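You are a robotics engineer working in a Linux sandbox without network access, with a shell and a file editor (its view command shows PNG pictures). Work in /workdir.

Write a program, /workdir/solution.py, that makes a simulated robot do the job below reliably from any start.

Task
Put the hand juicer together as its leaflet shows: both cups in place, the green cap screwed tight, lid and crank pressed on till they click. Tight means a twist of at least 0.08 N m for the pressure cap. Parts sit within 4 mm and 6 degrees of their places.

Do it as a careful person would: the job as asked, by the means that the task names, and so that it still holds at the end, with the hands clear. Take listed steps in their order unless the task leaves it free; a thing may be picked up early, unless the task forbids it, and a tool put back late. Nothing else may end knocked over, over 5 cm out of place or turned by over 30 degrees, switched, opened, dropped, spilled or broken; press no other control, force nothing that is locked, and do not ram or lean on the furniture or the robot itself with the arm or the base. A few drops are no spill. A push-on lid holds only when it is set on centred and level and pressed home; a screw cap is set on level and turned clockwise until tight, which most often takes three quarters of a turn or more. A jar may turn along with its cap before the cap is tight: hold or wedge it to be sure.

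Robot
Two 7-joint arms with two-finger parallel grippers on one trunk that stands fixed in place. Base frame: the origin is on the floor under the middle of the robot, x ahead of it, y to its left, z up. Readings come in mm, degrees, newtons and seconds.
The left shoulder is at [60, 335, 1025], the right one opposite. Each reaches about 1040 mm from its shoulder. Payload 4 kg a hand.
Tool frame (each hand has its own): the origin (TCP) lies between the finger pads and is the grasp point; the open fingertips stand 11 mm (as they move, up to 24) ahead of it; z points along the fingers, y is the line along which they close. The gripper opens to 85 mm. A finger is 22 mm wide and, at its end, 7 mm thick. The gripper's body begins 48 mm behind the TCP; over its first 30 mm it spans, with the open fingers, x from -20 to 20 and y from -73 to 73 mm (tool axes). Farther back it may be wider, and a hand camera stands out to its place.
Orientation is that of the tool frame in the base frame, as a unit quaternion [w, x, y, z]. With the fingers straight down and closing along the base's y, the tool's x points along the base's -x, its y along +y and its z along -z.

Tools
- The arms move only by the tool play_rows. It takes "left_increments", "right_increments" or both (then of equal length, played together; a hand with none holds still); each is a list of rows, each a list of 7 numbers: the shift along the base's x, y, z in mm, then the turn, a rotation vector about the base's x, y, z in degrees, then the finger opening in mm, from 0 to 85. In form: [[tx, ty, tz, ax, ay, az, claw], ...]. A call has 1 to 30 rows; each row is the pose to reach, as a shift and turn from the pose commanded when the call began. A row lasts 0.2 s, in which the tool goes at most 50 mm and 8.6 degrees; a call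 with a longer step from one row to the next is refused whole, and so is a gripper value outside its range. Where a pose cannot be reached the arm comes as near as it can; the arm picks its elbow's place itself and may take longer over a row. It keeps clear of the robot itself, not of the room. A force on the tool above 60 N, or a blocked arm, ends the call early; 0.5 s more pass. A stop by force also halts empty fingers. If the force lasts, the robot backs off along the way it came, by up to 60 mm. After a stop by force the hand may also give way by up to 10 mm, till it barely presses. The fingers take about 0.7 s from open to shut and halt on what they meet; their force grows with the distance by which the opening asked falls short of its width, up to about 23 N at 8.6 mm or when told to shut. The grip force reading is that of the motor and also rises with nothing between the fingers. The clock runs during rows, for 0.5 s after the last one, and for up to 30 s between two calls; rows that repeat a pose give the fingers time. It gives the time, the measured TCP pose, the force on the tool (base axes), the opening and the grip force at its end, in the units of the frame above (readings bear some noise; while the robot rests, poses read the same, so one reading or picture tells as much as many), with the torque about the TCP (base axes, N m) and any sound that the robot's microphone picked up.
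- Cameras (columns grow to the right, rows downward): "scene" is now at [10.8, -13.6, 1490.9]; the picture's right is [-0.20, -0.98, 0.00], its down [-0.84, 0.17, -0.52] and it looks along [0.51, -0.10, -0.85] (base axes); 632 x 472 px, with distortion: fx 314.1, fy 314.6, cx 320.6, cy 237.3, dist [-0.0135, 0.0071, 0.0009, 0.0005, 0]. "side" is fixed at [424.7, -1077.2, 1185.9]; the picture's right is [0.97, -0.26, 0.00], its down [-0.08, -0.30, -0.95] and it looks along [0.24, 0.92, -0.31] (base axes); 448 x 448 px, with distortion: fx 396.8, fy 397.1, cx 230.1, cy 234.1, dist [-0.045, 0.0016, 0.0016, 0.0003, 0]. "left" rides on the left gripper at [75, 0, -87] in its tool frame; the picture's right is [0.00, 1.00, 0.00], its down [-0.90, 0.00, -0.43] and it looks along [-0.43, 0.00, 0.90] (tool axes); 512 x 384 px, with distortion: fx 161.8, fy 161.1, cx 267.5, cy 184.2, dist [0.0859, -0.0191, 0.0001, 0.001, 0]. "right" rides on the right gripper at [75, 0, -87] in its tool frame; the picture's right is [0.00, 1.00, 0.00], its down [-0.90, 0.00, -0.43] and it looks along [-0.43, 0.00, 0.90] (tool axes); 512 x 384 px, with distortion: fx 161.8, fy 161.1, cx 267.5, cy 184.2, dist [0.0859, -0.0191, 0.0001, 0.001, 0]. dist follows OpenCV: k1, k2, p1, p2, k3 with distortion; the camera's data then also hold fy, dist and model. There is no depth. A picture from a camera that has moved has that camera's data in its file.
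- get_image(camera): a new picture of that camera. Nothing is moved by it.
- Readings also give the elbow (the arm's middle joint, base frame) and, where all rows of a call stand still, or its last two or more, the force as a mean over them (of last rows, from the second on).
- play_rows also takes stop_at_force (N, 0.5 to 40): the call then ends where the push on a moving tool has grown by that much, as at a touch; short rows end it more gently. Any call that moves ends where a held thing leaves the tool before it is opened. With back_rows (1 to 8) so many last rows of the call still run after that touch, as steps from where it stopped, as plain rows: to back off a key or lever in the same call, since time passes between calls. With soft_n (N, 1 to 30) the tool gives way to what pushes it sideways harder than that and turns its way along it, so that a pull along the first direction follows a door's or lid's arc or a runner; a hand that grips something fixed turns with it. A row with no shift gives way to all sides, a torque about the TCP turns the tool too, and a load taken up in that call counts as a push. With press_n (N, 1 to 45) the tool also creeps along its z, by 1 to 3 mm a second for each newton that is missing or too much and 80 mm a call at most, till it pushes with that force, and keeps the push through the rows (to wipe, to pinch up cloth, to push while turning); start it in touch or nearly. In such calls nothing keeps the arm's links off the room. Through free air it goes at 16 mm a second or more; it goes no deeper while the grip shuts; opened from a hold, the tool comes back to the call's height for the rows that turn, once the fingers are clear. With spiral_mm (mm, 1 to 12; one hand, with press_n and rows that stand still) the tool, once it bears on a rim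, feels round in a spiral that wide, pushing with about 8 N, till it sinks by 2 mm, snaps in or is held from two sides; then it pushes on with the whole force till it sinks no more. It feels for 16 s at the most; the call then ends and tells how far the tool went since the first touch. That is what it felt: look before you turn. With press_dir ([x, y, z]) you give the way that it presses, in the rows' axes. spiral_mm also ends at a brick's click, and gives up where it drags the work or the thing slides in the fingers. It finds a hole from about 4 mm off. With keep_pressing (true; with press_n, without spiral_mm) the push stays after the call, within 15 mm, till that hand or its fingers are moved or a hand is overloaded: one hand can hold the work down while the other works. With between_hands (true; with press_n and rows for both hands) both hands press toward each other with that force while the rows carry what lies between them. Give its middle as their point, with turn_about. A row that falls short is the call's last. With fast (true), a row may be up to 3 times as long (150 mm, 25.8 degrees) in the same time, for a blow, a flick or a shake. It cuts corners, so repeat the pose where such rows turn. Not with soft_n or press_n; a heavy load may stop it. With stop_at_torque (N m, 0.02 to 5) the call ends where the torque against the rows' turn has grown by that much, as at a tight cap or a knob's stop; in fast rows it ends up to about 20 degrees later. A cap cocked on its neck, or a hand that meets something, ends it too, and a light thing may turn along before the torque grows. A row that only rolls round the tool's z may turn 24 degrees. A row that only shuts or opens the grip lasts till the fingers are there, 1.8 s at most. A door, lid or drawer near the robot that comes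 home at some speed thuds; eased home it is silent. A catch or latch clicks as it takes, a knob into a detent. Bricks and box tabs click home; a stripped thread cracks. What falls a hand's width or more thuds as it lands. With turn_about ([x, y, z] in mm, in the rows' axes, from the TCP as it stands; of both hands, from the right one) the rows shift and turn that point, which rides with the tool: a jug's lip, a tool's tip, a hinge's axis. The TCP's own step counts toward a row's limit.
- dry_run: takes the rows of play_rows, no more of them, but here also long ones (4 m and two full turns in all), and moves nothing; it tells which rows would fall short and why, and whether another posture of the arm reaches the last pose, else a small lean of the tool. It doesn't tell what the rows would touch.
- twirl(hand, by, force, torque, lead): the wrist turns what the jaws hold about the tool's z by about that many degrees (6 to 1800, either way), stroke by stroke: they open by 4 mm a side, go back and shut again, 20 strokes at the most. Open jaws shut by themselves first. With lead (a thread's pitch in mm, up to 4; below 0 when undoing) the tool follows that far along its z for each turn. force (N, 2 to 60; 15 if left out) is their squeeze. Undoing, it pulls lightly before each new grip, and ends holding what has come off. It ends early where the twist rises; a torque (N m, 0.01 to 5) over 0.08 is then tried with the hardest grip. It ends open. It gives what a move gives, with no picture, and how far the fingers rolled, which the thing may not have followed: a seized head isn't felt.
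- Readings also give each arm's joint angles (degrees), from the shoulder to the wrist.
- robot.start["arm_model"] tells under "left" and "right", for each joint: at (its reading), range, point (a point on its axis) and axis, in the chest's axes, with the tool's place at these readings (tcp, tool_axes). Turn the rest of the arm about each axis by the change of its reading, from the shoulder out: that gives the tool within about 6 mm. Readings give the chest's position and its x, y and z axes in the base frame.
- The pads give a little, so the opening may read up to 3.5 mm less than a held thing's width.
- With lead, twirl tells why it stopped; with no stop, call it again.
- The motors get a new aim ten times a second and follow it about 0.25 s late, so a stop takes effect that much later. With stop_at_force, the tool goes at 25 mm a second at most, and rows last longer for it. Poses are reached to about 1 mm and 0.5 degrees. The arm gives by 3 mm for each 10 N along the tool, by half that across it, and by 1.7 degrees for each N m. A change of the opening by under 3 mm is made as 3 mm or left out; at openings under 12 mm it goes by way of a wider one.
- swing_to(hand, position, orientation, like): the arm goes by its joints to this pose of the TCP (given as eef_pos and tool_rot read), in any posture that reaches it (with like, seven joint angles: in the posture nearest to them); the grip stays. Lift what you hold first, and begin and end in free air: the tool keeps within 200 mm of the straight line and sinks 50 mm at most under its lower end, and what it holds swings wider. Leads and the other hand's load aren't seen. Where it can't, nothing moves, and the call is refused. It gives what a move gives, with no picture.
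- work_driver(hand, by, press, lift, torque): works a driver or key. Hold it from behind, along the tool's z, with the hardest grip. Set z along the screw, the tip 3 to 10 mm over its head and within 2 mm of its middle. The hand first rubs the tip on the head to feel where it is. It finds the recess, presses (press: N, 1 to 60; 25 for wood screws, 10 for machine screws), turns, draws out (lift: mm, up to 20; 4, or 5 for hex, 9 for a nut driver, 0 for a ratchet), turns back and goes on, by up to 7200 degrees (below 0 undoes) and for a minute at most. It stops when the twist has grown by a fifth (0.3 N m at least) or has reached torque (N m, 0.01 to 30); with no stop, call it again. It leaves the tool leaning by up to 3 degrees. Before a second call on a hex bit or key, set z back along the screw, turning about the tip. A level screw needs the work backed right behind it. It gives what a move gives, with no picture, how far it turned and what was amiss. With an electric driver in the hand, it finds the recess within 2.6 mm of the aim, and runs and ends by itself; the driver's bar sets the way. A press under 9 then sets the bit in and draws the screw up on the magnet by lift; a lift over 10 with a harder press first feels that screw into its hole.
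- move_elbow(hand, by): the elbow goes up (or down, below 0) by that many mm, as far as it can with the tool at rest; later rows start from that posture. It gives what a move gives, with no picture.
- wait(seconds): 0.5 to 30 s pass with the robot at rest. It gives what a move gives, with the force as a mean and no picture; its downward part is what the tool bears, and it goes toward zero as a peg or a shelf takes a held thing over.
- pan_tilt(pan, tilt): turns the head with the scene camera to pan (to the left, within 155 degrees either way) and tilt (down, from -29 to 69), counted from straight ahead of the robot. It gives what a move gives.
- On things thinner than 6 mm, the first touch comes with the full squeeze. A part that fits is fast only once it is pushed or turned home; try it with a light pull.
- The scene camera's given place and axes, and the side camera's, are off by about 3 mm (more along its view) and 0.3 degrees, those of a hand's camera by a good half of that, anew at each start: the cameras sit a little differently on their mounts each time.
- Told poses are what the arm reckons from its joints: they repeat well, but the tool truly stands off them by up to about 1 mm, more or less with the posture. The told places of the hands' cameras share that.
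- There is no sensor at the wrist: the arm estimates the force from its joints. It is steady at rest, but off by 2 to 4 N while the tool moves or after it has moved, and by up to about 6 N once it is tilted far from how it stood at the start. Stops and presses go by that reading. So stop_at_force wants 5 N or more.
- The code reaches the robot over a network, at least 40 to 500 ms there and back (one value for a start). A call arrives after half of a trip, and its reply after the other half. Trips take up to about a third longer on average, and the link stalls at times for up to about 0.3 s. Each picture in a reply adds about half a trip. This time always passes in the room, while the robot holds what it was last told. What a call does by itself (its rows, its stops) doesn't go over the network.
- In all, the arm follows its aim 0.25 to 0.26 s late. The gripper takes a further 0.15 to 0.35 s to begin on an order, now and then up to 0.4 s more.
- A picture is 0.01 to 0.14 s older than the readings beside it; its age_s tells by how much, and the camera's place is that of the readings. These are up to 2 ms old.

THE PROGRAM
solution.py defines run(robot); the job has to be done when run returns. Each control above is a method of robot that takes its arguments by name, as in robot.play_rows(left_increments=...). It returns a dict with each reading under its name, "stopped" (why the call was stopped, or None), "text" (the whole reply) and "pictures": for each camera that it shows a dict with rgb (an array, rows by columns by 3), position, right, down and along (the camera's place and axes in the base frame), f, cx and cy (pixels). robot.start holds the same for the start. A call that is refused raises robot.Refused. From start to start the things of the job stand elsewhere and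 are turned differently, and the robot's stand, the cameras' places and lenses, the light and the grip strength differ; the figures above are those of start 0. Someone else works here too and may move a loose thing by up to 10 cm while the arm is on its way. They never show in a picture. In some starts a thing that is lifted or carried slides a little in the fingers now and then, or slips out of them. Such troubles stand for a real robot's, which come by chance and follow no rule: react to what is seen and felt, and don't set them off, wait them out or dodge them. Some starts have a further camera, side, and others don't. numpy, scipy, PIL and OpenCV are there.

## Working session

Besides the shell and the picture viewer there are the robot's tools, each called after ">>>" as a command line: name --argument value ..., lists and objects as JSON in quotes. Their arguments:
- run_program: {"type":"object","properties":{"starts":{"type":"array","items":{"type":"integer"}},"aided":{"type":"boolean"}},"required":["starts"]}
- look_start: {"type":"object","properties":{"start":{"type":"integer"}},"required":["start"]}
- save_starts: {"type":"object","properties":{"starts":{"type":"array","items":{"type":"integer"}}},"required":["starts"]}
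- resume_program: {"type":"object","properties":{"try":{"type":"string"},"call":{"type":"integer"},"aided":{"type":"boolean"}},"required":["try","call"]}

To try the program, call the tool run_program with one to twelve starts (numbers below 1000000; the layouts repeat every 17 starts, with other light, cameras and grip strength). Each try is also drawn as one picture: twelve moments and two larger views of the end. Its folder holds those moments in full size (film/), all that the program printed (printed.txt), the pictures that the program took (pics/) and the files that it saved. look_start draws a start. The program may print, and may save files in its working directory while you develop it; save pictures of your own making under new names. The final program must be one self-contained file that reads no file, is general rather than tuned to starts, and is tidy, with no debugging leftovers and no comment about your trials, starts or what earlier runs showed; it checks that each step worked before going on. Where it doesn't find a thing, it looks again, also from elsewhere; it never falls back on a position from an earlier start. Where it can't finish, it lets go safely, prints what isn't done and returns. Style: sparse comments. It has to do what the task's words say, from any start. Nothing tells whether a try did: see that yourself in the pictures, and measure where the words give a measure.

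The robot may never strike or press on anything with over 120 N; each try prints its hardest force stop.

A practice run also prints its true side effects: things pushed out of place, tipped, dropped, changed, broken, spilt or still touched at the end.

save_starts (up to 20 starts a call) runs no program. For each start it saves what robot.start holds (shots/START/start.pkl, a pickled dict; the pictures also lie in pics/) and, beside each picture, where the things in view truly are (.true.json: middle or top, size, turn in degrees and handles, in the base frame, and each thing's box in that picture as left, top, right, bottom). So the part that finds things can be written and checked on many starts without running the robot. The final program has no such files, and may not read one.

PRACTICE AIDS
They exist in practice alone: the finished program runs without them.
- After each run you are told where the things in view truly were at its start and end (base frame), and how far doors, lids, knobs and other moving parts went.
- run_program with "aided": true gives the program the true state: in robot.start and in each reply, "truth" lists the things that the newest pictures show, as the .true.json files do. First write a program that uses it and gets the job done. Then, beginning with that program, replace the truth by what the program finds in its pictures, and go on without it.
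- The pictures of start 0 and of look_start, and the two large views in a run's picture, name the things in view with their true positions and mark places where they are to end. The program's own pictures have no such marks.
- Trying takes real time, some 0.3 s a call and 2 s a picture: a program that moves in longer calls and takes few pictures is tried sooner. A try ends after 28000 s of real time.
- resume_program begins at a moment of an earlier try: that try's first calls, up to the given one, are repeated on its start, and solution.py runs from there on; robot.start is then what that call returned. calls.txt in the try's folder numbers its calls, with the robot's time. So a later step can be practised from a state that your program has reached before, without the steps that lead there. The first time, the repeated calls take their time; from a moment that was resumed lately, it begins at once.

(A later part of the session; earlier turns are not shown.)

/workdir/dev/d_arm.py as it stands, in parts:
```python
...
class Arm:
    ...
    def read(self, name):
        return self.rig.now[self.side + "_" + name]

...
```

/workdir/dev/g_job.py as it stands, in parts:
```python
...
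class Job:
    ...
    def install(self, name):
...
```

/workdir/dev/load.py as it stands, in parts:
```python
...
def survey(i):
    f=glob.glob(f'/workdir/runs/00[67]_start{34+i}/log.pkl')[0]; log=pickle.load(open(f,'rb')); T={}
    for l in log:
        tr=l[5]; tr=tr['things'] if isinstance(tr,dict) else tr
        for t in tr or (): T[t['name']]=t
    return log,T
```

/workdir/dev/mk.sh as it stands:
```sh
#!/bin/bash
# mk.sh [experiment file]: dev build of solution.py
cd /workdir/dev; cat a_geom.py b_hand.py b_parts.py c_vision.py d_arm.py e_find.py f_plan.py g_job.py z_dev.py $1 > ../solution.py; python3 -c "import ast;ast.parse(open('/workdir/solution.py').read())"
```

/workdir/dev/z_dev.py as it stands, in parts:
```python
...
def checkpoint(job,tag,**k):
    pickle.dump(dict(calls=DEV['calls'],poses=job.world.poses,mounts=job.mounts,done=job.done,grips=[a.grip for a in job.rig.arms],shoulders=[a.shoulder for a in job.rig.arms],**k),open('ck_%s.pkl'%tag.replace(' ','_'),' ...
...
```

```bash
cd /workdir/dev; cat e_find.py f_plan.py
```

```text
# ---------------------------------------------------------------- finding things

LOOSE, CELL = (8, 8, 6, 12, 12, 12), 4.0


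def tilt_of(T):
    return angle(T[:3, 2], UP)


def mosaic(views, height, layers):
    """A map at that height: its cells' places, and the weighted sums of the values and masks that layers gives."""
    grid = np.mgrid[150:1200:CELL, -780:780:CELL, height:height + 0.5][..., 0].transpose(1, 2, 0)
    found, seen = np.zeros((2,) + grid.shape[:2])
    for view in views:
        (values, mask), uv = layers(view), view.project(grid)
        weight = np.minimum(1, (2 * view.focal[0] / norm(grid - view.eye)) ** 2) * unit(view.eye - grid)[..., 2] ** 2
        found += sample(values * mask, uv) * weight
        seen += sample(mask, uv) * weight
    return grid, found, seen


class World:
    """Where each thing is believed to be."""

    def __init__(self):
        self.poses, self.table = {}, None

    def others(self, *without):
        return [(SHAPES[n], T) for n, T in self.poses.items() if n not in without]

    def middle(self, name):
        return apply(self.poses[name], SHAPES[name].middle)

    def ground(self, points, margin=0.0):
        def over(name):
            local = np.abs(apply(inv(self.poses[name]), points)[..., :2])
            return (local < SHAPES[name].solids[0].half[:2] + margin).all(-1)

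        return np.where(over("stand"), BOARD_Z + DECK, np.where(over("board"), BOARD_Z, TABLE_Z))

    def rested(self, name, T):
        hull = apply(T, SHAPES[name].hull)
        return shift(z=self.ground(apply(T, SHAPES[name].middle)) - hull[:, 2].min()) @ T

    def find_fixture(self, name, view, xs, ys, yaws, z, lean=0.0):
        shape, others = SHAPES[name], self.others(name, "board")
        tries = [scan(shape, shift(x, y, z) @ rz(yaw) @ ry(lean), [view], (), 60, 6, False)
                 for x in xs for y in ys for yaw in yaws]
        poses = [fit(shape, T, [view], (20, 20, 0, 0, 0, 6), others, (5, 4, 3, 2, 1.5))
                 for _, T in sorted(tries, key=lambda t: -t[0])[:8]]
        score, T = max(((support(shape, T, [view], others)[0], T) for T in poses), key=lambda t: t[0])
        if score > 0.3:
            self.poses[name] = T
        return score > 0.3

    def find_stand(self, view):
        return self.find_fixture("stand", view, range(380, 800, 110), range(-330, 340, 110), range(-180, 0, 9), BOARD_Z)

    def refit(self, name, views, radius=18):
        """Finds a level thing again near where it was."""
        shape, others = SHAPES[name], self.others(name, "board")
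        tries = [scan(shape, frame(self.poses[name][:3, 3]) @ rz(a) @ frame(R=self.poses[name][:3, :3]), views, others, radius, 2, False)
                 for a in np.arange(-4, 4.1, 1)]
        self.poses[name] = fit(shape, max(tries, key=lambda t: t[0])[1], views, (3, 3, 0, 0, 0, 1), others, (3, 2, 1.5, 1.2))

    def find_surroundings(self, views):
        """From an overview whose first picture is the head's: the cameras' mounts, the stand, the leaflet, the board."""
        head, stand = views[0], SHAPES["stand"]
        first = self.poses["stand"]
        calibrate(views[1:], stand, first, np.zeros(6), 0.0)
        self.refit("stand", views[1:])
        head.mount[:3, 3] += (self.poses["stand"] - first)[:3, 3] @ head.pose[:3, :3]
        T = calibrate(views, stand, self.poses["stand"], (3, 3, 0.5, 0, 0, 1), 0.1)
        pin = Shape(stand.solids[3], gap=2)
        self.poses["stand"] = max((T, T @ rz(180)), key=lambda T: support(pin, T, views)[0])
        if self.find_fixture("leaflet", head, range(700, 1000, 110), range(-550, 560, 110), range(-20, 21, 4), TABLE_Z, LEAFLET_LEAN):
            self.refit("leaflet", views)
        self.poses["board"] = self.find_slab(SHAPES["board"], views, lambda v: v.tones[..., 1], range(-110, -70))
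        self.refit("board", views, 8)
        for view in views:
            view.balance(self.poses["board"])
        self.table = self.find_slab(TABLE, views, lambda v: np.clip(v.tones[..., 0] - v.tones[..., 2], -0.3, 0.3), range(-96, -83))

    def find_slab(self, shape, views, measure, yaws):
        """The pose near the stand in which the measure drops most across the slab's outline."""
        grid, found, seen = mosaic(views, TABLE_Z + shape.middle[2], lambda v: (measure(v), v.free))
        offsets, tries = np.mgrid[-110:111, -165:166, 0:1][..., 0].transpose(1, 2, 0) * CELL, []
        known = np.minimum(seen * 3, 1)
        for yaw in yaws:
            edge = (np.abs(apply(rz(-yaw), offsets)) - shape.solids[0].half)[..., :2].max(-1)
            inside, outside = (cv2.filter2D(found / (seen + 1e-6) * known, -1, 1.0 * band) / (cv2.filter2D(known, -1, 1.0 * band) + 1e-6)
                               for band in (np.abs(edge + 7) < 7, np.abs(edge - 7) < 7))
            contrast = np.where(norm(grid - self.poses["stand"][:3, 3]) < 300, inside - outside, -np.inf)
            tries.append((contrast.max(), shift(*grid.reshape(-1, 3)[contrast.argmax(), :2], TABLE_Z) @ rz(yaw)))
        return max(tries, key=lambda t: t[0])[1]

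    def unexplained(self, view, name):
        """The pixels in which the table shows or would show, but for things that are not yet accounted for."""
        table, taken = np.zeros((2,) + view.free.shape, np.uint8)
        view.paint(table, apply(self.table, TABLE.skin))
        for other, T in self.others(name, "board"):
            for corners in other.corners:
                view.paint(taken, apply(T, filled(corners) if len(corners) == 8 else corners))
        return view.free * table * (1 - cv2.dilate(taken, np.ones((5, 5), np.uint8)))

    def spots(self, name, views, count):
        """Places where the part's colour stands out all round and no known thing accounts for it."""
        colour, radius, _ = LOOKS[name]
        shape = SHAPES[name]
        height = BOARD_Z + 0.8 * shape.skin[shape.colours == colour, 2].mean()
        grid, found, seen = mosaic(views, height, lambda v: (v.like(colour), self.unexplained(v, name)))
        usual = np.percentile(found[seen > 0.1] / seen[seen > 0.1], 25) if (seen > 0.1).any() else 0
        found, seen = (cv2.GaussianBlur(x, (0, 0), 0.5 * radius / CELL) for x in (found, seen))
        level, reach = (found + 0.2 * usual) / (seen + 0.2), (1.6 * radius + 10) / CELL
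        around = [np.roll(level, np.round(reach * vec(np.cos(a), np.sin(a))).astype(int), (0, 1)) for a in np.arange(8) * np.pi / 4]
        peaks = level - np.sort(around, 0)[-3]
        peaks[peaks < cv2.dilate(peaks, np.ones((11, 11), np.uint8))] = 0
        order = np.argsort(-peaks.ravel())[:count]
        return [grid.reshape(-1, 3)[i] for i in order if peaks.ravel()[i] > max(0.01, 0.2 * peaks.max())]

    def rests(self, name, spot):
        colour, _, tilts = LOOKS[name]
        shape = SHAPES[name]
        anchor = shape.skin[shape.colours == colour].mean(0)
        turns = np.linspace(0, 360, int(np.clip(shape.radius * 0.6, 12, 72)), endpoint=False)
        for tilt in tilts:
            for yaw in turns if tilt or shape.keyed else (0,):
                T = rz(yaw) @ ry(tilt)
                yield tilt, self.rested(name, frame(spot - apply(T, anchor)) @ T)

    def tipped(self, name, T):
        """The pose T tipped over the board's edge, if it is near one."""
        shape, board = SHAPES[name], self.poses["board"]
        middle = apply(inv(board) @ T, shape.middle)
        for k, half in enumerate((410, 165)):
            if abs(abs(middle[k]) - half) < 0.8 * shape.radius:
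                outward = board[:3, k] * np.sign(middle[k])
                for tilt in (12, 25):
                    P = nudged(T, np.r_[0, 0, 0, np.cross(UP, outward) * tilt], shape.middle)
                    yield shift(z=TABLE_Z + 2 - apply(P, shape.hull)[:, 2].min()) @ P

    def crowded(self, name, T):
        """Whether the pose T reaches into another thing, or into or behind the leaflet."""
        skin = apply(T, SHAPES[name].skin[::3])
        if "leaflet" in self.poses:
            p = apply(inv(self.poses["leaflet"]), skin)
            if ((p[:, 0] > 4) & (np.abs(p[:, 1]) < 210)).mean() > 0.05:
                return True
        return any((shape.distance(apply(inv(P), skin)) < -4).mean() > 0.1 for shape, P in self.others(name)
                   if norm(apply(P, shape.middle) - skin[0]) < shape.radius + 2 * SHAPES[name].radius)

    def score(self, name, T, views):
        shape, others = SHAPES[name], self.others(name)
        return support(shape, T, views, others)[0] * np.sqrt(colouring(shape, T, views, others))

    def settle(self, name, T, views, reaches=(5, 4, 3, 2, 1.5, 1.2)):
        """Fits a loose part's pose; one that is nearly upright on the board or table is made exactly so."""
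        shape, others = SHAPES[name], self.others(name)
        T = fit(shape, T, views, LOOSE[:5] + (12 * shape.keyed,), others, reaches, T[:3, :3])
        level = self.rested(name, frame(T[:3, 3]) @ rz(heading(T[:3, 0])))
        if tilt_of(T) < 12 and abs(level[2, 3] - T[2, 3]) < 5:
            level = shift(*(apply(T, shape.middle) - apply(level, shape.middle))[:2]) @ level
            level = fit(shape, level, views, (4, 4, 0.3, 0, 0, 4 * shape.keyed), others, reaches[-3:])
            if support(shape, level, views, others)[0] > 0.92 * support(shape, T, views, others)[0]:
                return level
        return T

    def search_at(self, name, spot, views):
        """Poses for a loose part near the spot, each with its score."""
        shape, others = SHAPES[name], self.others(name)
        near = [v for v in views if sample(v.free, v.project(spot[None]))[0] > 0.5 and not covered(spot[None], v.eye, others)[0]]
        near = sorted(near, key=lambda v: norm(v.eye - spot) / v.focal[0])[:5]
        tries = {}
        for tilt, T in self.rests(name, spot) if near else ():
            tries.setdefault(tilt, []).append(scan(shape, T, near[:4], others, 21, 3))
        best, found = max([s for group in tries.values() for s, _ in group], default=0), []
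        for group in tries.values():
            for s, T in sorted(group, key=lambda t: -t[0])[:3]:
                if s > max(0.5 * best, 0.02):
                    starts = [self.rested(name, T)] + [scan(shape, P, near[:4], others, 12, 3)[1] for P in self.tipped(name, T)]
                    found += [self.settle(name, P, near) for P in starts]
        return [(self.score(name, T, near), T) for T in found if not self.crowded(name, T)]

    def search(self, name, views, count=5):
        """The best pose for a loose part anywhere in the views, with its score."""
        found = [f for spot in self.spots(name, views, count) for f in self.search_at(name, spot, views)]
        return max(found, key=lambda t: t[0], default=(0.0, None))


# ---------------------------------------------------------------- planning

# Where a part is gripped: the axis and height, the width there, how far the fingertips reach past, a wall's radius.
Hold = namedtuple("Hold", "at height width depth radius", defaults=[0.0])
AXIS = (0, 0)
HOLDS = {
    "pulp cup": [Hold(AXIS, 48, 56.5, 12), Hold(AXIS, 34, 55, 8)],
    "juice cup": [Hold(AXIS, 48, 56.5, 12), Hold(AXIS, 34, 55, 8)],
    "bowl": [Hold(AXIS, 62, 10, 12), Hold(AXIS, 64, 4, 9, 53.3)],
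    "cap": [Hold(AXIS, 11, 29, 4), Hold(AXIS, 14, 29, 2.5)],
    "seal": [Hold(AXIS, 5, 39, 3)],
    "strainer": [Hold(AXIS, 67, 4.5, 4, 43.5), Hold(AXIS, 24, 64, 8)],
    "auger": [Hold(AXIS, 122, 13.8, 12), Hold(AXIS, 85, 13.8, 4)],
    "lid": [Hold((0, CHUTE_Y), 45, 32.5, 9)],
    "pusher": [Hold(AXIS, 34, 33.6, 4)],
    "crank": [Hold(AXIS, 13, 25, 8), Hold((0, KNOB_Y), 33, 22.5, 7)],
}
LEANS = (0, 8, 16, 24, 35, 45, 55, 70, 90)
Grasp = namedtuple("Grasp", "hold lean kind point tool")
Plan = namedtuple("Plan", "cost arm grasp opening goal")


@functools.lru_cache(None)
def grasps(name):
    found = []
    for (i, hold), lean, azimuth in itertools.product(enumerate(HOLDS[name]), sorted({s * a for a in LEANS for s in (-1, 1)}), range(0, 360, 15)):
        point = shift(*hold.at, hold.height) @ rz(azimuth) @ shift(y=hold.radius)
        for flip in (0, 180) if hold.radius else (0,):
            tool = point @ DOWN @ rz(flip) @ ry(lean) @ shift(z=hold.depth - tip_of(hold.width))
            found.append(Grasp(hold, lean, (i, lean, flip), point[:3, 3], tool))
    return found


def backed(T, distance):
    return T @ shift(z=-distance)


def shortfall(gap, least, ample):
    return np.inf if gap < least else 3 * (max(ample - gap, 0) / (ample - least)) ** 2


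class Planner:
    """Chooses grasps, places, viewpoints and routes among the things of the world, less the one being handled."""

    def __init__(self, rig, world, name=None):
        self.rig, self.world, self.name = rig, world, name
        self.cloud = np.vstack([apply(T, shape.cloud) for shape, T in world.others(name, "board")])

    def floor_gap(self, points):
        return (points[:, 2] - self.world.ground(points, 4)).min()

    def hand_over_floor(self, T, opening):
        return self.floor_gap(apply(T, np.vstack(hand_pieces(opening))))

    def load_gap(self, P, cloud):
        shape = SHAPES[self.name]
        near = apply(inv(P), cloud[norm(cloud - apply(P, shape.middle)) < shape.radius + 25])
        return shape.distance(near).min(initial=30)

    def room(self, arm, T, load=None):
        """The least gap round a hand at T, and round the part that it holds at the pose load in its own frame."""
        cloud = np.vstack([self.cloud, apply(arm.other.pose, hand_cloud())])
        gaps = [hand_gaps(T, arm.read("opening"), cloud).min(), self.hand_over_floor(T, arm.read("opening"))]
        if load is not None:
            gaps += [self.load_gap(T @ load, cloud), self.floor_gap(apply(T @ load, SHAPES[self.name].hull))]
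        return min(gaps)

    def route(self, arm, B, load=None):
        """Poses that lead up, across and down to B, as low as is safe."""
        A, best = arm.pose, (0.0, None)
        for rise in range(0, 400, 25):
            top = min(A[2, 3], B[2, 3]) + rise
            a, b = arm.raised(A, top), arm.raised(B, top)
            across = [a] + arm.sweep(a, b)
            gap = np.inf
            for T in across[::2] + across[1::2]:
                gap = min(gap, self.room(arm, T, load))
                if gap <= best[0]:
                    break
            else:
                up, down = ([arm.raised(E, z) for z in np.arange(E[2, 3] + 30, top, 30)] for E in (A, B))
                best = gap, up + across + down[::-1] + [B]
                if gap > 18:
                    break
        if best[0] < 4:
            raise Trouble("there is no clear way for the %s hand" % arm.side)
        return best[1]

    def viewpoint(self, arms, target, size, distance, slopes=(20, 40), earlier=(), avoid=None):
        """The arm and tool pose for a good look at the target from a new side."""
        upward = np.clip(30 - np.degrees(np.arctan(size / distance)), 0, 14)
        sights = np.array([frame(target) @ rz(a) @ ry(180 - s) @ shift(z=-distance) for a in range(0, 360, 30) for s in slopes])
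        aims = np.array([rz(roll) @ inv(frame(LENS) @ ry(-upward) @ rx(side)) for roll in range(0, 360, 30) for side in (-25, 0, 25)])
        ways, poses = sights[:, :3, 2], sights[:, None] @ aims
        probes = target + 0.5 * min(size, 30) * vec((1, 0, 1), (-1, 0, 1), (0, 1, 1), (0, -1, 1))
        others = self.world.others(self.name, "board")
        sight = 2.5 * np.maximum(ways[:, 0], 0) + [4 * covered(probes, S[:3, 3], others).mean() for S in sights]
        for eye in earlier:
            sight += np.maximum(60 - angle(ways, target - eye), 0) / 8
        costs = np.array([sight[:, None] + arm.strain(poses) + angle(poses[..., :3, 2], -UP) / 30
                          + norm(poses[..., :3, 3] - arm.pose[:3, 3]) / 400
                          + np.abs(arm.posture(poses)[2] - arm.posture(arm.pose)[2]) / 150 for arm in arms])
        for index in np.argsort(costs, None)[:min(300, np.isfinite(costs).sum())]:
            k, i, j = np.unravel_index(index, costs.shape)
            arm, T = arms[k], poses[i, j]
            line = target - ways[i] * np.arange(25, distance, 8)[:, None]
            if (hand_gaps(arm.other.pose, arm.other.read("opening"), line).min() > 8 and self.room(arm, T) > 20
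                    and (avoid is None or hand_gaps(T, 85, avoid).min() > 20)):
                return arm, T
        return None, None

    def at_part(self, P, grasp):
        """The tool's pose for this grasp of the part at P, lifted as need be to keep the fingers off the floor."""
        T = P @ grasp.tool
        return shift(z=max(0, 1.5 - self.hand_over_floor(T, grasp.hold.width))) @ T

    def pick_cost(self, arm, P, grasp):
        """What it costs to take the part at P this way, and the opening to come with."""
        T, width = self.at_part(P, grasp), grasp.hold.width
        touch, own = apply(inv(T) @ P, grasp.point), apply(P, SHAPES[self.name].cloud)
        closed = hand_gaps(T, width, own, 5)
        if tip_of(width) - touch[2] < 2 or abs(touch[0]) > 7 or closed[:2].min() < -2.5 or closed[2:].min() < 0.3:
            return np.inf, None
        way_in = [T, backed(T, 22), backed(T, 45)] + [arm.raised(backed(T, 45), T[2, 3] + z) for z in (75, 120)]
        best = np.inf, None
        for spare, price in ((22, 0), (12, 1)):
            opening = min(width + spare, 85)
            cost = price + shortfall(min(hand_gaps(Q, opening, own, 5).min() for Q in way_in[:3]), 2, 4.5)
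            cost += shortfall(self.hand_over_floor(T, opening), 0.8, 1.2) + 0.3 * arm.strain(way_in[2])
            for Q in way_in:
                if cost < best[0]:
                    cost += shortfall(hand_gaps(Q, opening, self.cloud, 12).min(), 2.5, 10) / 2
            if cost < best[0]:
                best = cost, opening
            if best[0] < 1:
                break
        return best[0] + norm(T[:3, 3] - (P @ grasp.tool)[:3, 3]) / 4, best[1]

    def put_cost(self, arm, P, grasp, entry):
        T, width = self.at_part(P, grasp), grasp.hold.width
        cost = shortfall(-norm(T[:3, 3] - (P @ grasp.tool)[:3, 3]), -2.5, 0)
        cost += arm.strain(shift(z=entry) @ T) + 0.3 * arm.strain(backed(T, 45))
        for Q, spare in ((T, 10), (T, 0), (backed(T, 22), 10), (backed(T, 45), 10), (shift(z=entry / 2) @ T, 0), (shift(z=entry) @ T, 0)):
            if cost < np.inf:
                cost += shortfall(hand_gaps(Q, width + spare, self.cloud, 12).min(), 1.2, 8) / 3
        return cost

    def plan(self, goals, prices, entry, fitting, arms=None, extra=lambda goal: 0.0):
        """The cheapest way to bring the part to one of the goal poses by a grasp for which fitting gives a price."""
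        P, goals, options = self.world.poses[self.name], np.array(goals), []
        usable = [g for g in grasps(self.name) if fitting(g) < np.inf]
        tools = P @ np.array([g.tool for g in usable])
        for arm in arms or self.rig.arms:
            costs = arm.strain(tools) + np.maximum(angle(tools[:, :3, 2], -UP) - 45, 0) / 10
            options += [(c + fitting(g), arm, g) for c, g in zip(costs, usable) if c < np.inf]
        best, extra, put = Plan(25.0, None, None, None, None), functools.lru_cache(None)(lambda i, f=extra: f(goals[i])), {}
        for cost, arm, grasp in sorted(options, key=lambda o: o[0]):
            strains = arm.strain(goals @ grasp.tool) + prices
            if cost + strains.min() >= best.cost:
                continue
            more, opening = self.pick_cost(arm, P, grasp)
            for i in np.argsort(strains)[:40]:
                total = cost + more + strains[i]
                if total >= best.cost:
                    break
                key = arm, grasp.kind, (goals[i] @ grasp.tool).round(1).tobytes()
                if key not in put:
                    put[key] = self.put_cost(arm, goals[i], grasp, entry)
                total += put[key]
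                if total < best.cost and total + extra(i) < best.cost:
                    best = Plan(total + extra(i), arm, grasp, opening, goals[i])
        return best if best.arm else None

    def free_places(self, R):
        """Poses on open parts of the board for the part turned by R and then to any heading, with their prices."""
        shape, stand = SHAPES[self.name], self.world.poses["stand"][:3, 3]
        size = norm((apply(R, shape.hull - shape.middle))[:, :2]).max()
        grid = np.mgrid[-390:391:30, -135:136:30, 12:13].reshape(3, -1).T
        grid = apply(self.world.poses["board"], grid[(np.abs(grid[:, :2]) + size < (405, 160)).all(1)])
        gaps = cKDTree(self.cloud[:, :2]).query(grid[:, :2])[0] - size
        prices = (np.maximum(70 - gaps, 0) / 25 + np.abs(grid[:, 0] - 470) / 200 + np.abs(grid[:, 1] - stand[1]) / 200
                  + norm(grid - self.world.middle(self.name)) / 600)
        chosen = []
        for i in np.argsort(prices):
            if gaps[i] > 12 and len(chosen) < 8 and all(norm(grid[i] - grid[j]) > 55 for j in chosen):
                chosen.append(i)
        goals = [self.world.rested(self.name, frame(grid[i]) @ rz(a) @ R @ frame(-shape.middle)) for i in chosen for a in range(0, 360, 30)]
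        return goals, np.repeat(prices[chosen], 12)
```

```bash
cd /workdir/dev; cat g_job.py z_dev.py x1.py x2.py rl.py tfind.py tplan.py
```

```text
# ---------------------------------------------------------------- the job

# For each part, in the leaflet's order: what guides it, its pose on that, and from how high it is led in.
Seat = namedtuple("Seat", "base pose entry short", defaults=[0.0])
SEATS = {
    "pulp cup": Seat("stand", shift(-CUP_X, 0, DECK), 6),
    "juice cup": Seat("stand", shift(CUP_X, 0, DECK), 6),
    "bowl": Seat("stand", shift(z=DRUM), 22),
    "cap": Seat("bowl", shift(STUD_X, 0, 22), 14),
    "seal": Seat("bowl", shift(z=3), 77, 32),
    "strainer": Seat("bowl", shift(z=12), 68, 3),
    "auger": Seat("bowl", shift(z=16), 68),
    "lid": Seat("auger", shift(z=50), 92),
    "pusher": Seat("lid", shift(0, CHUTE_Y, 26.3), 28),
    "crank": Seat("auger", shift(z=126), 16),
}


class Job:
    def __init__(self, robot):
        self.rig, self.world = Rig(robot), World()
        self.mounts = {camera: np.eye(4) for camera in HANDS + ("scene",)}
        self.done = []

    # Looking

    def picture(self, arm=None):
        camera = arm.side if arm else "scene"
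        picture = self.rig.call("get_image", camera=camera)["pictures"][camera]
        strangers = [(a.pose, a.read("opening")) for a in self.rig.arms if a is not arm]
        view = View(picture, self.mounts[camera], arm and arm.pose, arm and arm.read("opening"), strangers)
        return view.balance(self.world.poses["board"]) if "board" in self.world.poses else view

    def glide(self, poses):
        """Moves both hands at once, high above everything."""
        if self.rig.play({arm: paced(arm.pose, arm.sweep(arm.pose, T)) + [T] for arm, T in poses.items()}):
            raise Trouble("the arms were stopped: " + self.rig.now["stopped"])

    def overview(self):
        """Pictures of the whole board from the head and from both hands."""
        def eyes_at(x, y, side):
            T = pointing((0, 0, 0), 180, -12)
            return {arm: frame(vec(x, y + arm.sign * side, 1035) - apply(T, LENS)) @ T for arm in self.rig.arms}

        self.glide(eyes_at(480, 0, 470))
        self.rig.call("pan_tilt", pan=0, tilt=50)
        views = [self.picture()]
        if "stand" not in self.world.poses and not self.world.find_stand(views[0]):
            raise Trouble("the stand is not to be seen")
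        x, y = self.world.poses["stand"][:2, 3]
        for dx, side in ((-170, 370), (-170, 130), (-20, 130), (-20, 370), (130, 370), (130, 130)):
            self.glide(eyes_at(x + dx, y, side))
            views += [self.picture(arm) for arm in self.rig.arms]
        self.glide({arm: arm.home for arm in self.rig.arms})
        return views

    def survey(self):
        world, views = self.world, self.overview()
        world.find_surroundings(views)
        for name in LOOKS:
            score, T = world.search(name, views)
            if T is not None:
                world.poses[name] = T

    def close_views(self, name, count=2):
        """Pictures of a part from close by and from different sides."""
        size, target, views, arms = SHAPES[name].radius, self.world.middle(name), [], self.rig.arms
        self.park(min(arms, key=lambda arm: arm.sign * target[1]))
        for _ in range(count):
            planner = Planner(self.rig, self.world)
            planner.name = name
            arm, T = planner.viewpoint(arms, target, size, 150 + size, earlier=[v.eye for v in views])
            if arm:
                self.park(arm.other)
                self.travel(arm, T)
                views.append(self.picture(arm))
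                arms = [arm]
        return views

    def locate(self, name):
        world = self.world
        views = self.close_views(name)
        colour = SHAPES[name].colours == LOOKS[name][0]
        found = world.search_at(name, apply(world.poses[name], SHAPES[name].skin[colour].mean(0)), views)
        T = world.settle(name, world.poses[name], views)
        score, world.poses[name] = max(found + [(world.score(name, T, views), T)], key=lambda t: t[0])
        note("located", name, score=score)
        return views

    # Moving

    def travel(self, arm, T, name=None, load=None):
        if self.rig.go(arm, Planner(self.rig, self.world, name).route(arm, T, load)):
            raise Trouble("the %s arm was stopped: %s" % (arm.side, self.rig.now["stopped"]))

    def park(self, arm):
        if apart(arm.pose, arm.home)[0] > 20:
            self.travel(arm, arm.home)

    def ease(self, arm, T, step=5.0, force=7):
        """Moves straight to T till it touches something; returns the way left."""
        self.rig.go(arm, [T], step, 2.0, stop_at_force=force)
        return apart(arm.pose, T)[0]

    # Handling

    def seat_of(self, name):
        return self.world.poses[SEATS[name].base] @ SEATS[name].pose

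    def choose(self, name):
        """A plan that takes the part to its seat, or else one step nearer to a pose from which that can be done."""
        planner, P = Planner(self.rig, self.world, name), self.world.poses[name]
        seat = self.seat_of(name) @ shift(z=SEATS[name].short)
        goals = [seat] if SHAPES[name].keyed else [seat @ rz(a) for a in range(0, 360, 15)]
        steepest = 0 if name == "cap" else 24
        plan = planner.plan(goals, 0, SEATS[name].entry - SEATS[name].short + 8, lambda g: abs(g.lean) / 10 if g.kind[0] == 0 and abs(g.lean) <= steepest else np.inf)
        if plan:
            return plan, True
        plan = planner.plan(*planner.free_places(np.eye(4)), 30, lambda g: 0.5 * g.kind[0] + abs(g.lean) / 50)
        if plan:
            return plan, False
        raise Trouble("there is no way to take the " + name)

    def pick(self, name, plan, views):
        arm, grasp, world, shape = plan.arm, plan.grasp, self.world, SHAPES[name]
        planner = Planner(self.rig, world, name)
        self.park(arm.other)
        self.rig.set_grip(arm, plan.opening)
        self.travel(arm, backed(planner.at_part(world.poses[name], grasp), 45))
        view = self.picture(arm)
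        world.poses[name] = fit(shape, world.poses[name], views + [view], (1.5, 1.5, 0.3, 0.3, 0.3, 1.5 * shape.keyed), world.others(name), (2, 1.5, 1.2))
        note("pregrasp", name, score=world.score(name, world.poses[name], [view]))
        T = planner.at_part(world.poses[name], grasp)
        self.rig.go(arm, [backed(T, 40)])
        if self.ease(arm, T) > 2:
            raise Trouble("the hand met something on its way to the " + name)
        width = self.rig.set_grip(arm, 0)
        note("gripped", name, width=width, expected=grasp.hold.width)
        if not -5 < width - grasp.hold.width < 6 or width < 2:
            raise Trouble("the %s is not in the fingers" % name)
        load = inv(T) @ world.poses[name]
        self.rig.go(arm, [arm.raised(T, T[2, 3] + 25)], 8)
        return load

    def in_hand(self, name, arm, grasp, load, views):
        """The held part's pose in the tool frame, from these pictures."""
        shape, T = SHAPES[name], arm.pose
        P = fit(shape, T @ load, views, (2, 1, 2, 1, 3, 1), self.world.others(name), (4, 3, 2, 1.5, 1.2), T[:3, :3], grasp.point)
        self.world.poses[name] = P
        note("in hand", name, support=support(shape, P, views, self.world.others(name)), moved=np.r_[apply(inv(T) @ P, grasp.point) - apply(load, grasp.point), turn_of((inv(T) @ P @ inv(load))[:3, :3])])
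        return inv(T) @ P

    def let_go(self, name, arm, load):
        self.world.poses[name] = arm.pose @ load
        self.rig.set_grip(arm, arm.read("opening") + 11)
        self.rig.go(arm, [backed(arm.pose, 45)], 12)
        arm.grip = 85.0

    def set_down(self, name, plan, load):
        arm = plan.arm
        T = plan.goal @ inv(load)
        self.travel(arm, shift(z=25) @ T, name, load)
        load = self.in_hand(name, arm, plan.grasp, load, [self.picture(arm)])
        T = plan.goal @ inv(load)
        T = shift(z=max(-0.5, 1 - Planner(self.rig, self.world, name).hand_over_floor(T, arm.read("opening")))) @ T
        self.rig.go(arm, [shift(z=10) @ T], 10)
        self.ease(arm, T, 1.5)
        self.let_go(name, arm, load)

    def aim(self, name, load, plan):
        """The tool's pose that puts the held part on its seat."""
        seat = self.seat_of(name)
        if not SHAPES[name].keyed:
            seat = seat @ rz(heading((inv(seat) @ plan.goal)[:3, 0]))
        return seat @ inv(load)

    def insert(self, name, plan, load):
        arm, world, (base, _, entry, short) = plan.arm, self.world, SEATS[name]
        self.travel(arm, shift(z=entry + 8) @ self.aim(name, load, plan), name, load)
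        world.poses[name] = arm.pose @ load
        views = [self.picture(arm)]
        below = np.vstack([apply(shift(z=-d) @ arm.pose, hand_cloud()) for d in (entry / 2, entry + 8)])
        watcher, T = Planner(self.rig, world).viewpoint([arm.other], world.poses[name][:3, 3], 45, 230, (55, 70), [views[0].eye], below)
        if watcher:
            self.travel(watcher, T)
            views.append(self.picture(watcher))
        load = self.in_hand(name, arm, plan.grasp, load, views)
        world.poses[base] = fit(SHAPES[base], world.poses[base], views, (1, 1, 0.3, 0, 0, 0.7 * SHAPES[base].keyed), world.others(base), (3, 2, 1.5, 1.2))
        note("base", base)
        T = self.aim(name, load, plan)
        self.rig.go(arm, [shift(z=entry + 4) @ T], 5)
        peek(self, watcher)
        end = shift(z=short or -1.0) @ T
        left = self.ease(arm, shift(z=max(entry - 12, -1)) @ T, 1.2)
        if not self.rig.now["stopped"] and entry > 12:
            left = self.ease(arm, end, 3)
        note("lowered", name, left=left, height=arm.pose[2, 3] - T[2, 3], stopped=self.rig.now["stopped"], force=arm.read("ft_force"), text=self.rig.now["text"][-200:])
        peek(self, watcher)
        checkpoint(self, name + "_in", load=load, side=arm.side)
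        self.let_go(name, arm, load)
        peek(self, watcher)
        world.poses[name] = self.seat_of(name)
        note("seated", name)

    def install(self, name):
        for _ in range(4):
            views = self.locate(name)
            plan, final = self.choose(name)
            note("plan", name, arm=plan.arm.side, kind=plan.grasp.kind, cost=plan.cost, final=final, opening=plan.opening, goal=plan.goal[:3, 3])
            load = self.pick(name, plan, views)
            load = self.in_hand(name, plan.arm, plan.grasp, load, [self.picture(plan.arm)])
            if final:
                return self.insert(name, plan, load)
            self.set_down(name, plan, load)


def run(robot):
    job = Job(robot)
    job.survey()
    for name in SEATS:
        checkpoint(job, name)
        job.install(name)


# ---------------------------------------------------------------- DEV ONLY
import pickle, time as _time
TN={'bowl':'juicer bowl','lid':'juicer lid','seal':'seal ring','cap':'pressure cap','stand':'juicer stand','board':'juicer board','leaflet':'juicer leaflet'}
DEV=dict(calls=0,truth={},job=None,log=[])
_call=Rig.call
def _dev_call(self,name,**o):
    r=_call(self,name,**o); DEV['calls']+=1
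    tr=r.pop('truth',None); tr=tr['things'] if isinstance(tr,dict) else tr
    for t in tr or (): DEV['truth'][t['name']]=dict(t,call=DEV['calls'])
    if name=='get_image':
        c=o['camera']; j=DEV['job']
        DEV['log'].append(dict(call=DEV['calls'],camera=c,pic=r['pictures'][c],hands={a.side:(a.pose,a.read('opening')) for a in self.arms},truth=dict(DEV['truth']),poses=dict(j.world.poses),mounts=copy.deepcopy(j.mounts)))
    if r['stopped']: print('   [%d] stopped: %s'%(DEV['calls'],str(r['stopped'])[:140]))
    for line in r['text'].split('\n'):
        if any(w in line.lower() for w in ('sound','heard','short','click')): print('   [%d] %s'%(DEV['calls'],line[:200]))
    return r
Rig.call=_dev_call
_init=Job.__init__
def _dev_init(self,robot): _init(self,robot); DEV['job']=self
Job.__init__=_dev_init
def _fmt(v):
    if isinstance(v,(float,np.floating)): return '%.2f'%v
    if isinstance(v,(np.ndarray,list,tuple)): return '['+' '.join('%.1f'%x if isinstance(x,(float,np.floating)) and abs(x)>=1 else _fmt(x) for x in v)+']'
    return str(v)
def _err(name):
    t=DEV['truth'].get(TN.get(name,name)); P=DEV['job'].world.poses.get(name)
    if t is None or P is None: return ''
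    h=SHAPES[name].hull; e=apply(P,(h.min(0)+h.max(0))/2)-t['centre']
    return 'err[%.1f %.1f %.1f] tilt %.0f:%s'%(*e,tilt_of(P),t.get('tilt'))+(' yaw %.1f'%wrap(heading(P[:3,0])-t['yaw']) if SHAPES[name].keyed and tilt_of(P)<20 else '')+(' (old)' if t['call']<DEV['calls']-1 else '')
def note(what,name,**k):
    print('%d %.0fs %s %s: %s %s'%(DEV['calls'],DEV['job'].rig.now['time'],what,name,' '.join('%s=%s'%(a,_fmt(b)) for a,b in k.items()),_err(name)),flush=True)
def peek(job,arm):
    if arm: job.picture(arm)
def checkpoint(job,tag,**k):
    pickle.dump(dict(calls=DEV['calls'],poses=job.world.poses,mounts=job.mounts,done=job.done,grips=[a.grip for a in job.rig.arms],shoulders=[a.shoulder for a in job.rig.arms],**k),open('ck_%s.pkl'%tag.replace(' ','_'),'wb'))
def restore(robot,path):
    c=pickle.load(open(path,'rb'))
    if 'arm_model' not in robot.start: robot.start['arm_model']=pickle.load(open('/workdir/shots/0/start.pkl','rb'))['arm_model']
    job=Job(robot); job.world.poses=c['poses']; job.mounts=c['mounts']; job.done=c['done']; DEV['calls']=c['calls']
    for a,g,s in zip(job.rig.arms,c['grips'],c['shoulders']): a.grip,a.shoulder=g,s
    return job,c
_run=run
def run(robot):
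    try: (globals().get('experiment') or _run)(robot)
    except Exception:
        import traceback; print(traceback.format_exc()[-900:])
    finally:
        for l in DEV['log']: l['pic']=dict(l['pic'],rgb=cv2.imencode('.png',l['pic']['rgb'])[1])
        pickle.dump(DEV['log'],open('log.pkl','wb'))
def experiment(robot):
    job=Job(robot); job.survey()
    for n in job.world.poses: note('survey',n) if n in('stand','board') else print(n,_err(n))
    r=robot.dry_run(left_increments=[[0,0,50,0,0,0,85],[600,0,0,0,0,0,85]]); DEV['calls']+=1; print(list(r.keys())[:6],r['text'][:600])
    for name in ('pulp cup','juice cup','bowl','cap'):
        checkpoint(job,name); job.install(name)
    checkpoint(job,'end')
def experiment(robot):
    job=Job(robot); job.overview()
"""helpers to reload a run's log"""
import os; os.environ['OMP_NUM_THREADS']=os.environ['OPENBLAS_NUM_THREADS']='1'
from load import *
G=build(['a_geom','b_hand','b_parts','c_vision','d_arm','e_find','f_plan','g_job']); globals().update({k:v for k,v in G.items() if k!='__name__'})
cv2.setNumThreads(1)
from view import sheet,label,virt,proj
TN={'bowl':'juicer bowl','lid':'juicer lid','seal':'seal ring','cap':'pressure cap','stand':'juicer stand','board':'juicer board','leaflet':'juicer leaflet'}
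def rlog(run):
    L=pickle.load(open(glob.glob(f'/workdir/runs/{run}*/log.pkl')[0],'rb'))
    for l in L: l['pic']['rgb']=cv2.imdecode(l['pic']['rgb'],1)
    return L
def mkview(l,mounts=None,board=None):
    c=l['camera']; h=l['hands'].get(c,(None,None))
    v=View(l['pic'],(mounts or l['mounts'])[c],h[0],h[1],[x for k,x in l['hands'].items() if k!=c])
    board=l['poses'].get('board') if board is None else board
    return v.balance(board) if board is not None else v
def boxmid(k): h=SHAPES[k].hull; return (h.min(0)+h.max(0))/2
def tru(l,k): return l['truth'].get(TN.get(k,k))
def crop(l,c,half,N=300,draw=(),up=(0,0,1),mounts=None,tag=''):
    """upright crop around c; draw=[(name,T)]"""
    P=dict(l['pic']); v=mkview(l,mounts); Q=v.pose
    P.update(position=Q[:3,3],right=Q[:3,0],down=Q[:3,1],along=Q[:3,2],cx=P['cx']-.5,cy=P['cy']-.5)
    a=unit(vec(*c)-Q[:3,3]); up=vec(*up)
    if abs(a@up)>.97: up=vec(1,0,0)
    W=virt(P,c,half,N,up); im=W['rgb'].copy()
    for (n,T),col in zip(draw,itertools.cycle([(0,255,255),(255,0,255),(255,255,0)])):
        p=SHAPES[n].edges(apply(inv(T),v.eye))[0]
        for u in proj(W,apply(T,p)):
            if abs(u).max()<5000: cv2.circle(im,(int(u[0]*16),int(u[1]*16)),12,col,-1,cv2.LINE_AA,4)
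    return label(im,'%d %s %s'%(l['call'],l['camera'][0],tag))
OUT='/workdir/pics/s.png'
from rl import *
def slog(i):
    L=rlog(f'01[01]_start{51+i}'); return L
def err(W,T,k):
    t=T.get(TN.get(k,k))
    if t is None or k not in W.poses: return '?!!'
    P=W.poses[k]
    e=apply(P,boxmid(k))-t['centre']; e=e[:2] if k in('stand','board') else e; r='%.1f'%norm(e); bad=norm(e)>3.5
    if t.get('tilt') or tilt_of(P)>.1: r+='/t%.0f:%d'%(tilt_of(P),t['tilt']); bad|=abs(tilt_of(P)-t['tilt'])>5
    if SHAPES[k].keyed and not t['tilt']: y=wrap(heading(P[:3,0])-t['yaw']); r+='/y%.1f'%y; bad|=abs(y)>4
    return r+('!!' if bad else '')
def setup(i):
    L=slog(i); M={c:np.eye(4) for c in('left','right','scene')}
    V=[mkview(l,M) for l in L]; W=World(); W.find_stand(V[0])
    W.find_surroundings(V)
    return L,M,V,W
def one(i):
    t0=time.time(); L,M,V,W=setup(i); T=L[-1]['truth']
    out=f'{i}: stand {err(W,T,"stand")} board {err(W,T,"board")} {"leaflet" in W.poses} {np.round(W.table[:2,3])} {heading(W.table[:3,0]):.0f}'
    for k in LOOKS:
        S=W.spots(k,V,8); c=T[TN.get(k,k)]['centre'] if k!='ring' else (0,0,0)
        rank=[j for j,s in enumerate(S) if norm(s[:2]-c[:2])<SHAPES[k].radius*.8+10][:1]
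        s,P=W.search(k,V)
        if P is not None: W.poses[k]=P
        e=err(W,T,k) if k!='ring' else str(np.round(apply(inv(W.poses['board']),P[:3,3]))) if P is not None else ''
        if '!!' in e or not rank or rank[0]>2 or s<.33 or k=='ring': out+=f'| {k[:5]} {s*100:.0f} r{rank[0] if rank else "-"} {e} '
    pickle.dump((W.poses,M,W.table),open(f'/workdir/dev/world{i}.pkl','wb'))
    return out+f'{time.time()-t0:.0f}s'
if __name__=='__main__':
    from multiprocessing import Pool
    for r in Pool(2).imap(one,[int(a) for a in sys.argv[1:]] or range(17)): print(r,flush=True)
import os; os.environ['OMP_NUM_THREADS']=os.environ['OPENBLAS_NUM_THREADS']='1'
from load import *
G=build(['a_geom','b_hand','b_parts','c_vision','d_arm','e_find','f_plan','g_job']); globals().update(G)
TN={'bowl':'juicer bowl','lid':'juicer lid','seal':'seal ring','cap':'pressure cap','stand':'juicer stand','board':'juicer board','leaflet':'juicer leaflet'}
class R: start=pickle.load(open('/workdir/shots/0/start.pkl','rb'))
def setpose(job,arm,T):
    q=Rotation.from_matrix(T[:3,:3]).as_quat(); n=job.rig.now=dict(job.rig.now)
    n[arm.side+'_eef_pos']=T[:3,3]; n[arm.side+'_tool_rot']=[q[3],*q[:3]]; J=list(n[arm.side+'_joint angles']); J[6]=arm.sign*arm.posture(T)[2]; n[arm.side+'_joint angles']=J
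def mkjob(poses):
    job=Job(R); job.world.poses=dict(poses)
    for a in job.rig.arms: setpose(job,a,a.home)
    return job
if __name__=='__main__':
  for i in map(int,sys.argv[1:]):
    job=mkjob(pickle.load(open(f'world{i}.pkl','rb'))[0]); W=job.world
    for name in SEATS:
        for k in range(4):
            t=time.time()
            try: plan,final=job.choose(name)
            except Trouble as e: print(i,name,e,'%.1fs'%(time.time()-t)); final=True; break
            T=W.poses[name]@plan.grasp.tool; Q=plan.goal@plan.grasp.tool
            print(i,name,plan.arm.side,plan.grasp.kind,'cost %.1f'%plan.cost,final,plan.opening,np.round(plan.arm.posture(T)),np.round(plan.arm.posture(Q)),np.round(plan.goal[:3,3]),'%.1fs'%(time.time()-t))
            W.poses[name]=plan.goal
            if final: break
        W.poses[name]=job.seat_of(name)
```

View /workdir/start0/pics/000_scene.png

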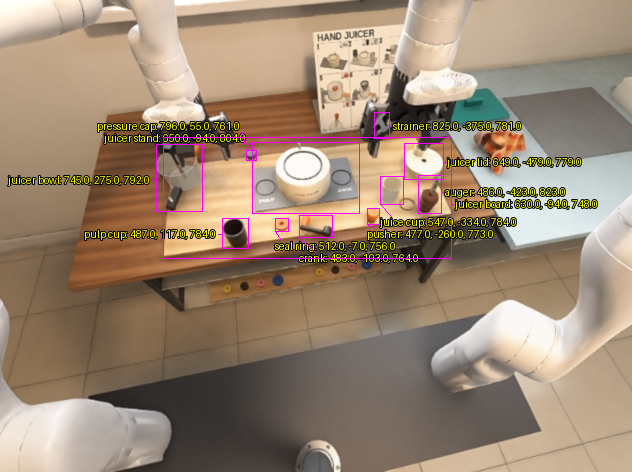

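```bash
cd /workdir/dev; python3 - <<'E'
import re
s=open('z_dev.py').read()
s=s.replace("done=job.done,grips","done=job.done,table=job.world.table,grips").replace("job.done=c['done'];","job.done=c['done']; job.world.table=c['table'];")
open('z_dev.py','w').write(s)
E
cat > x1.py <<'E'
def experiment(robot):
    job=Job(robot); job.survey()
    for name in ('pulp cup','juice cup','bowl','cap'):
        checkpoint(job,name); job.install(name)
    checkpoint(job,'end')
E
./mk.sh x1.py; ls /workdir/runs | tail -3; ls /workdir/pics
```

```text
011_start65
011_start66
011_start67
a.png
b.png
m0.png
m1.png
m2.png
s.png
```

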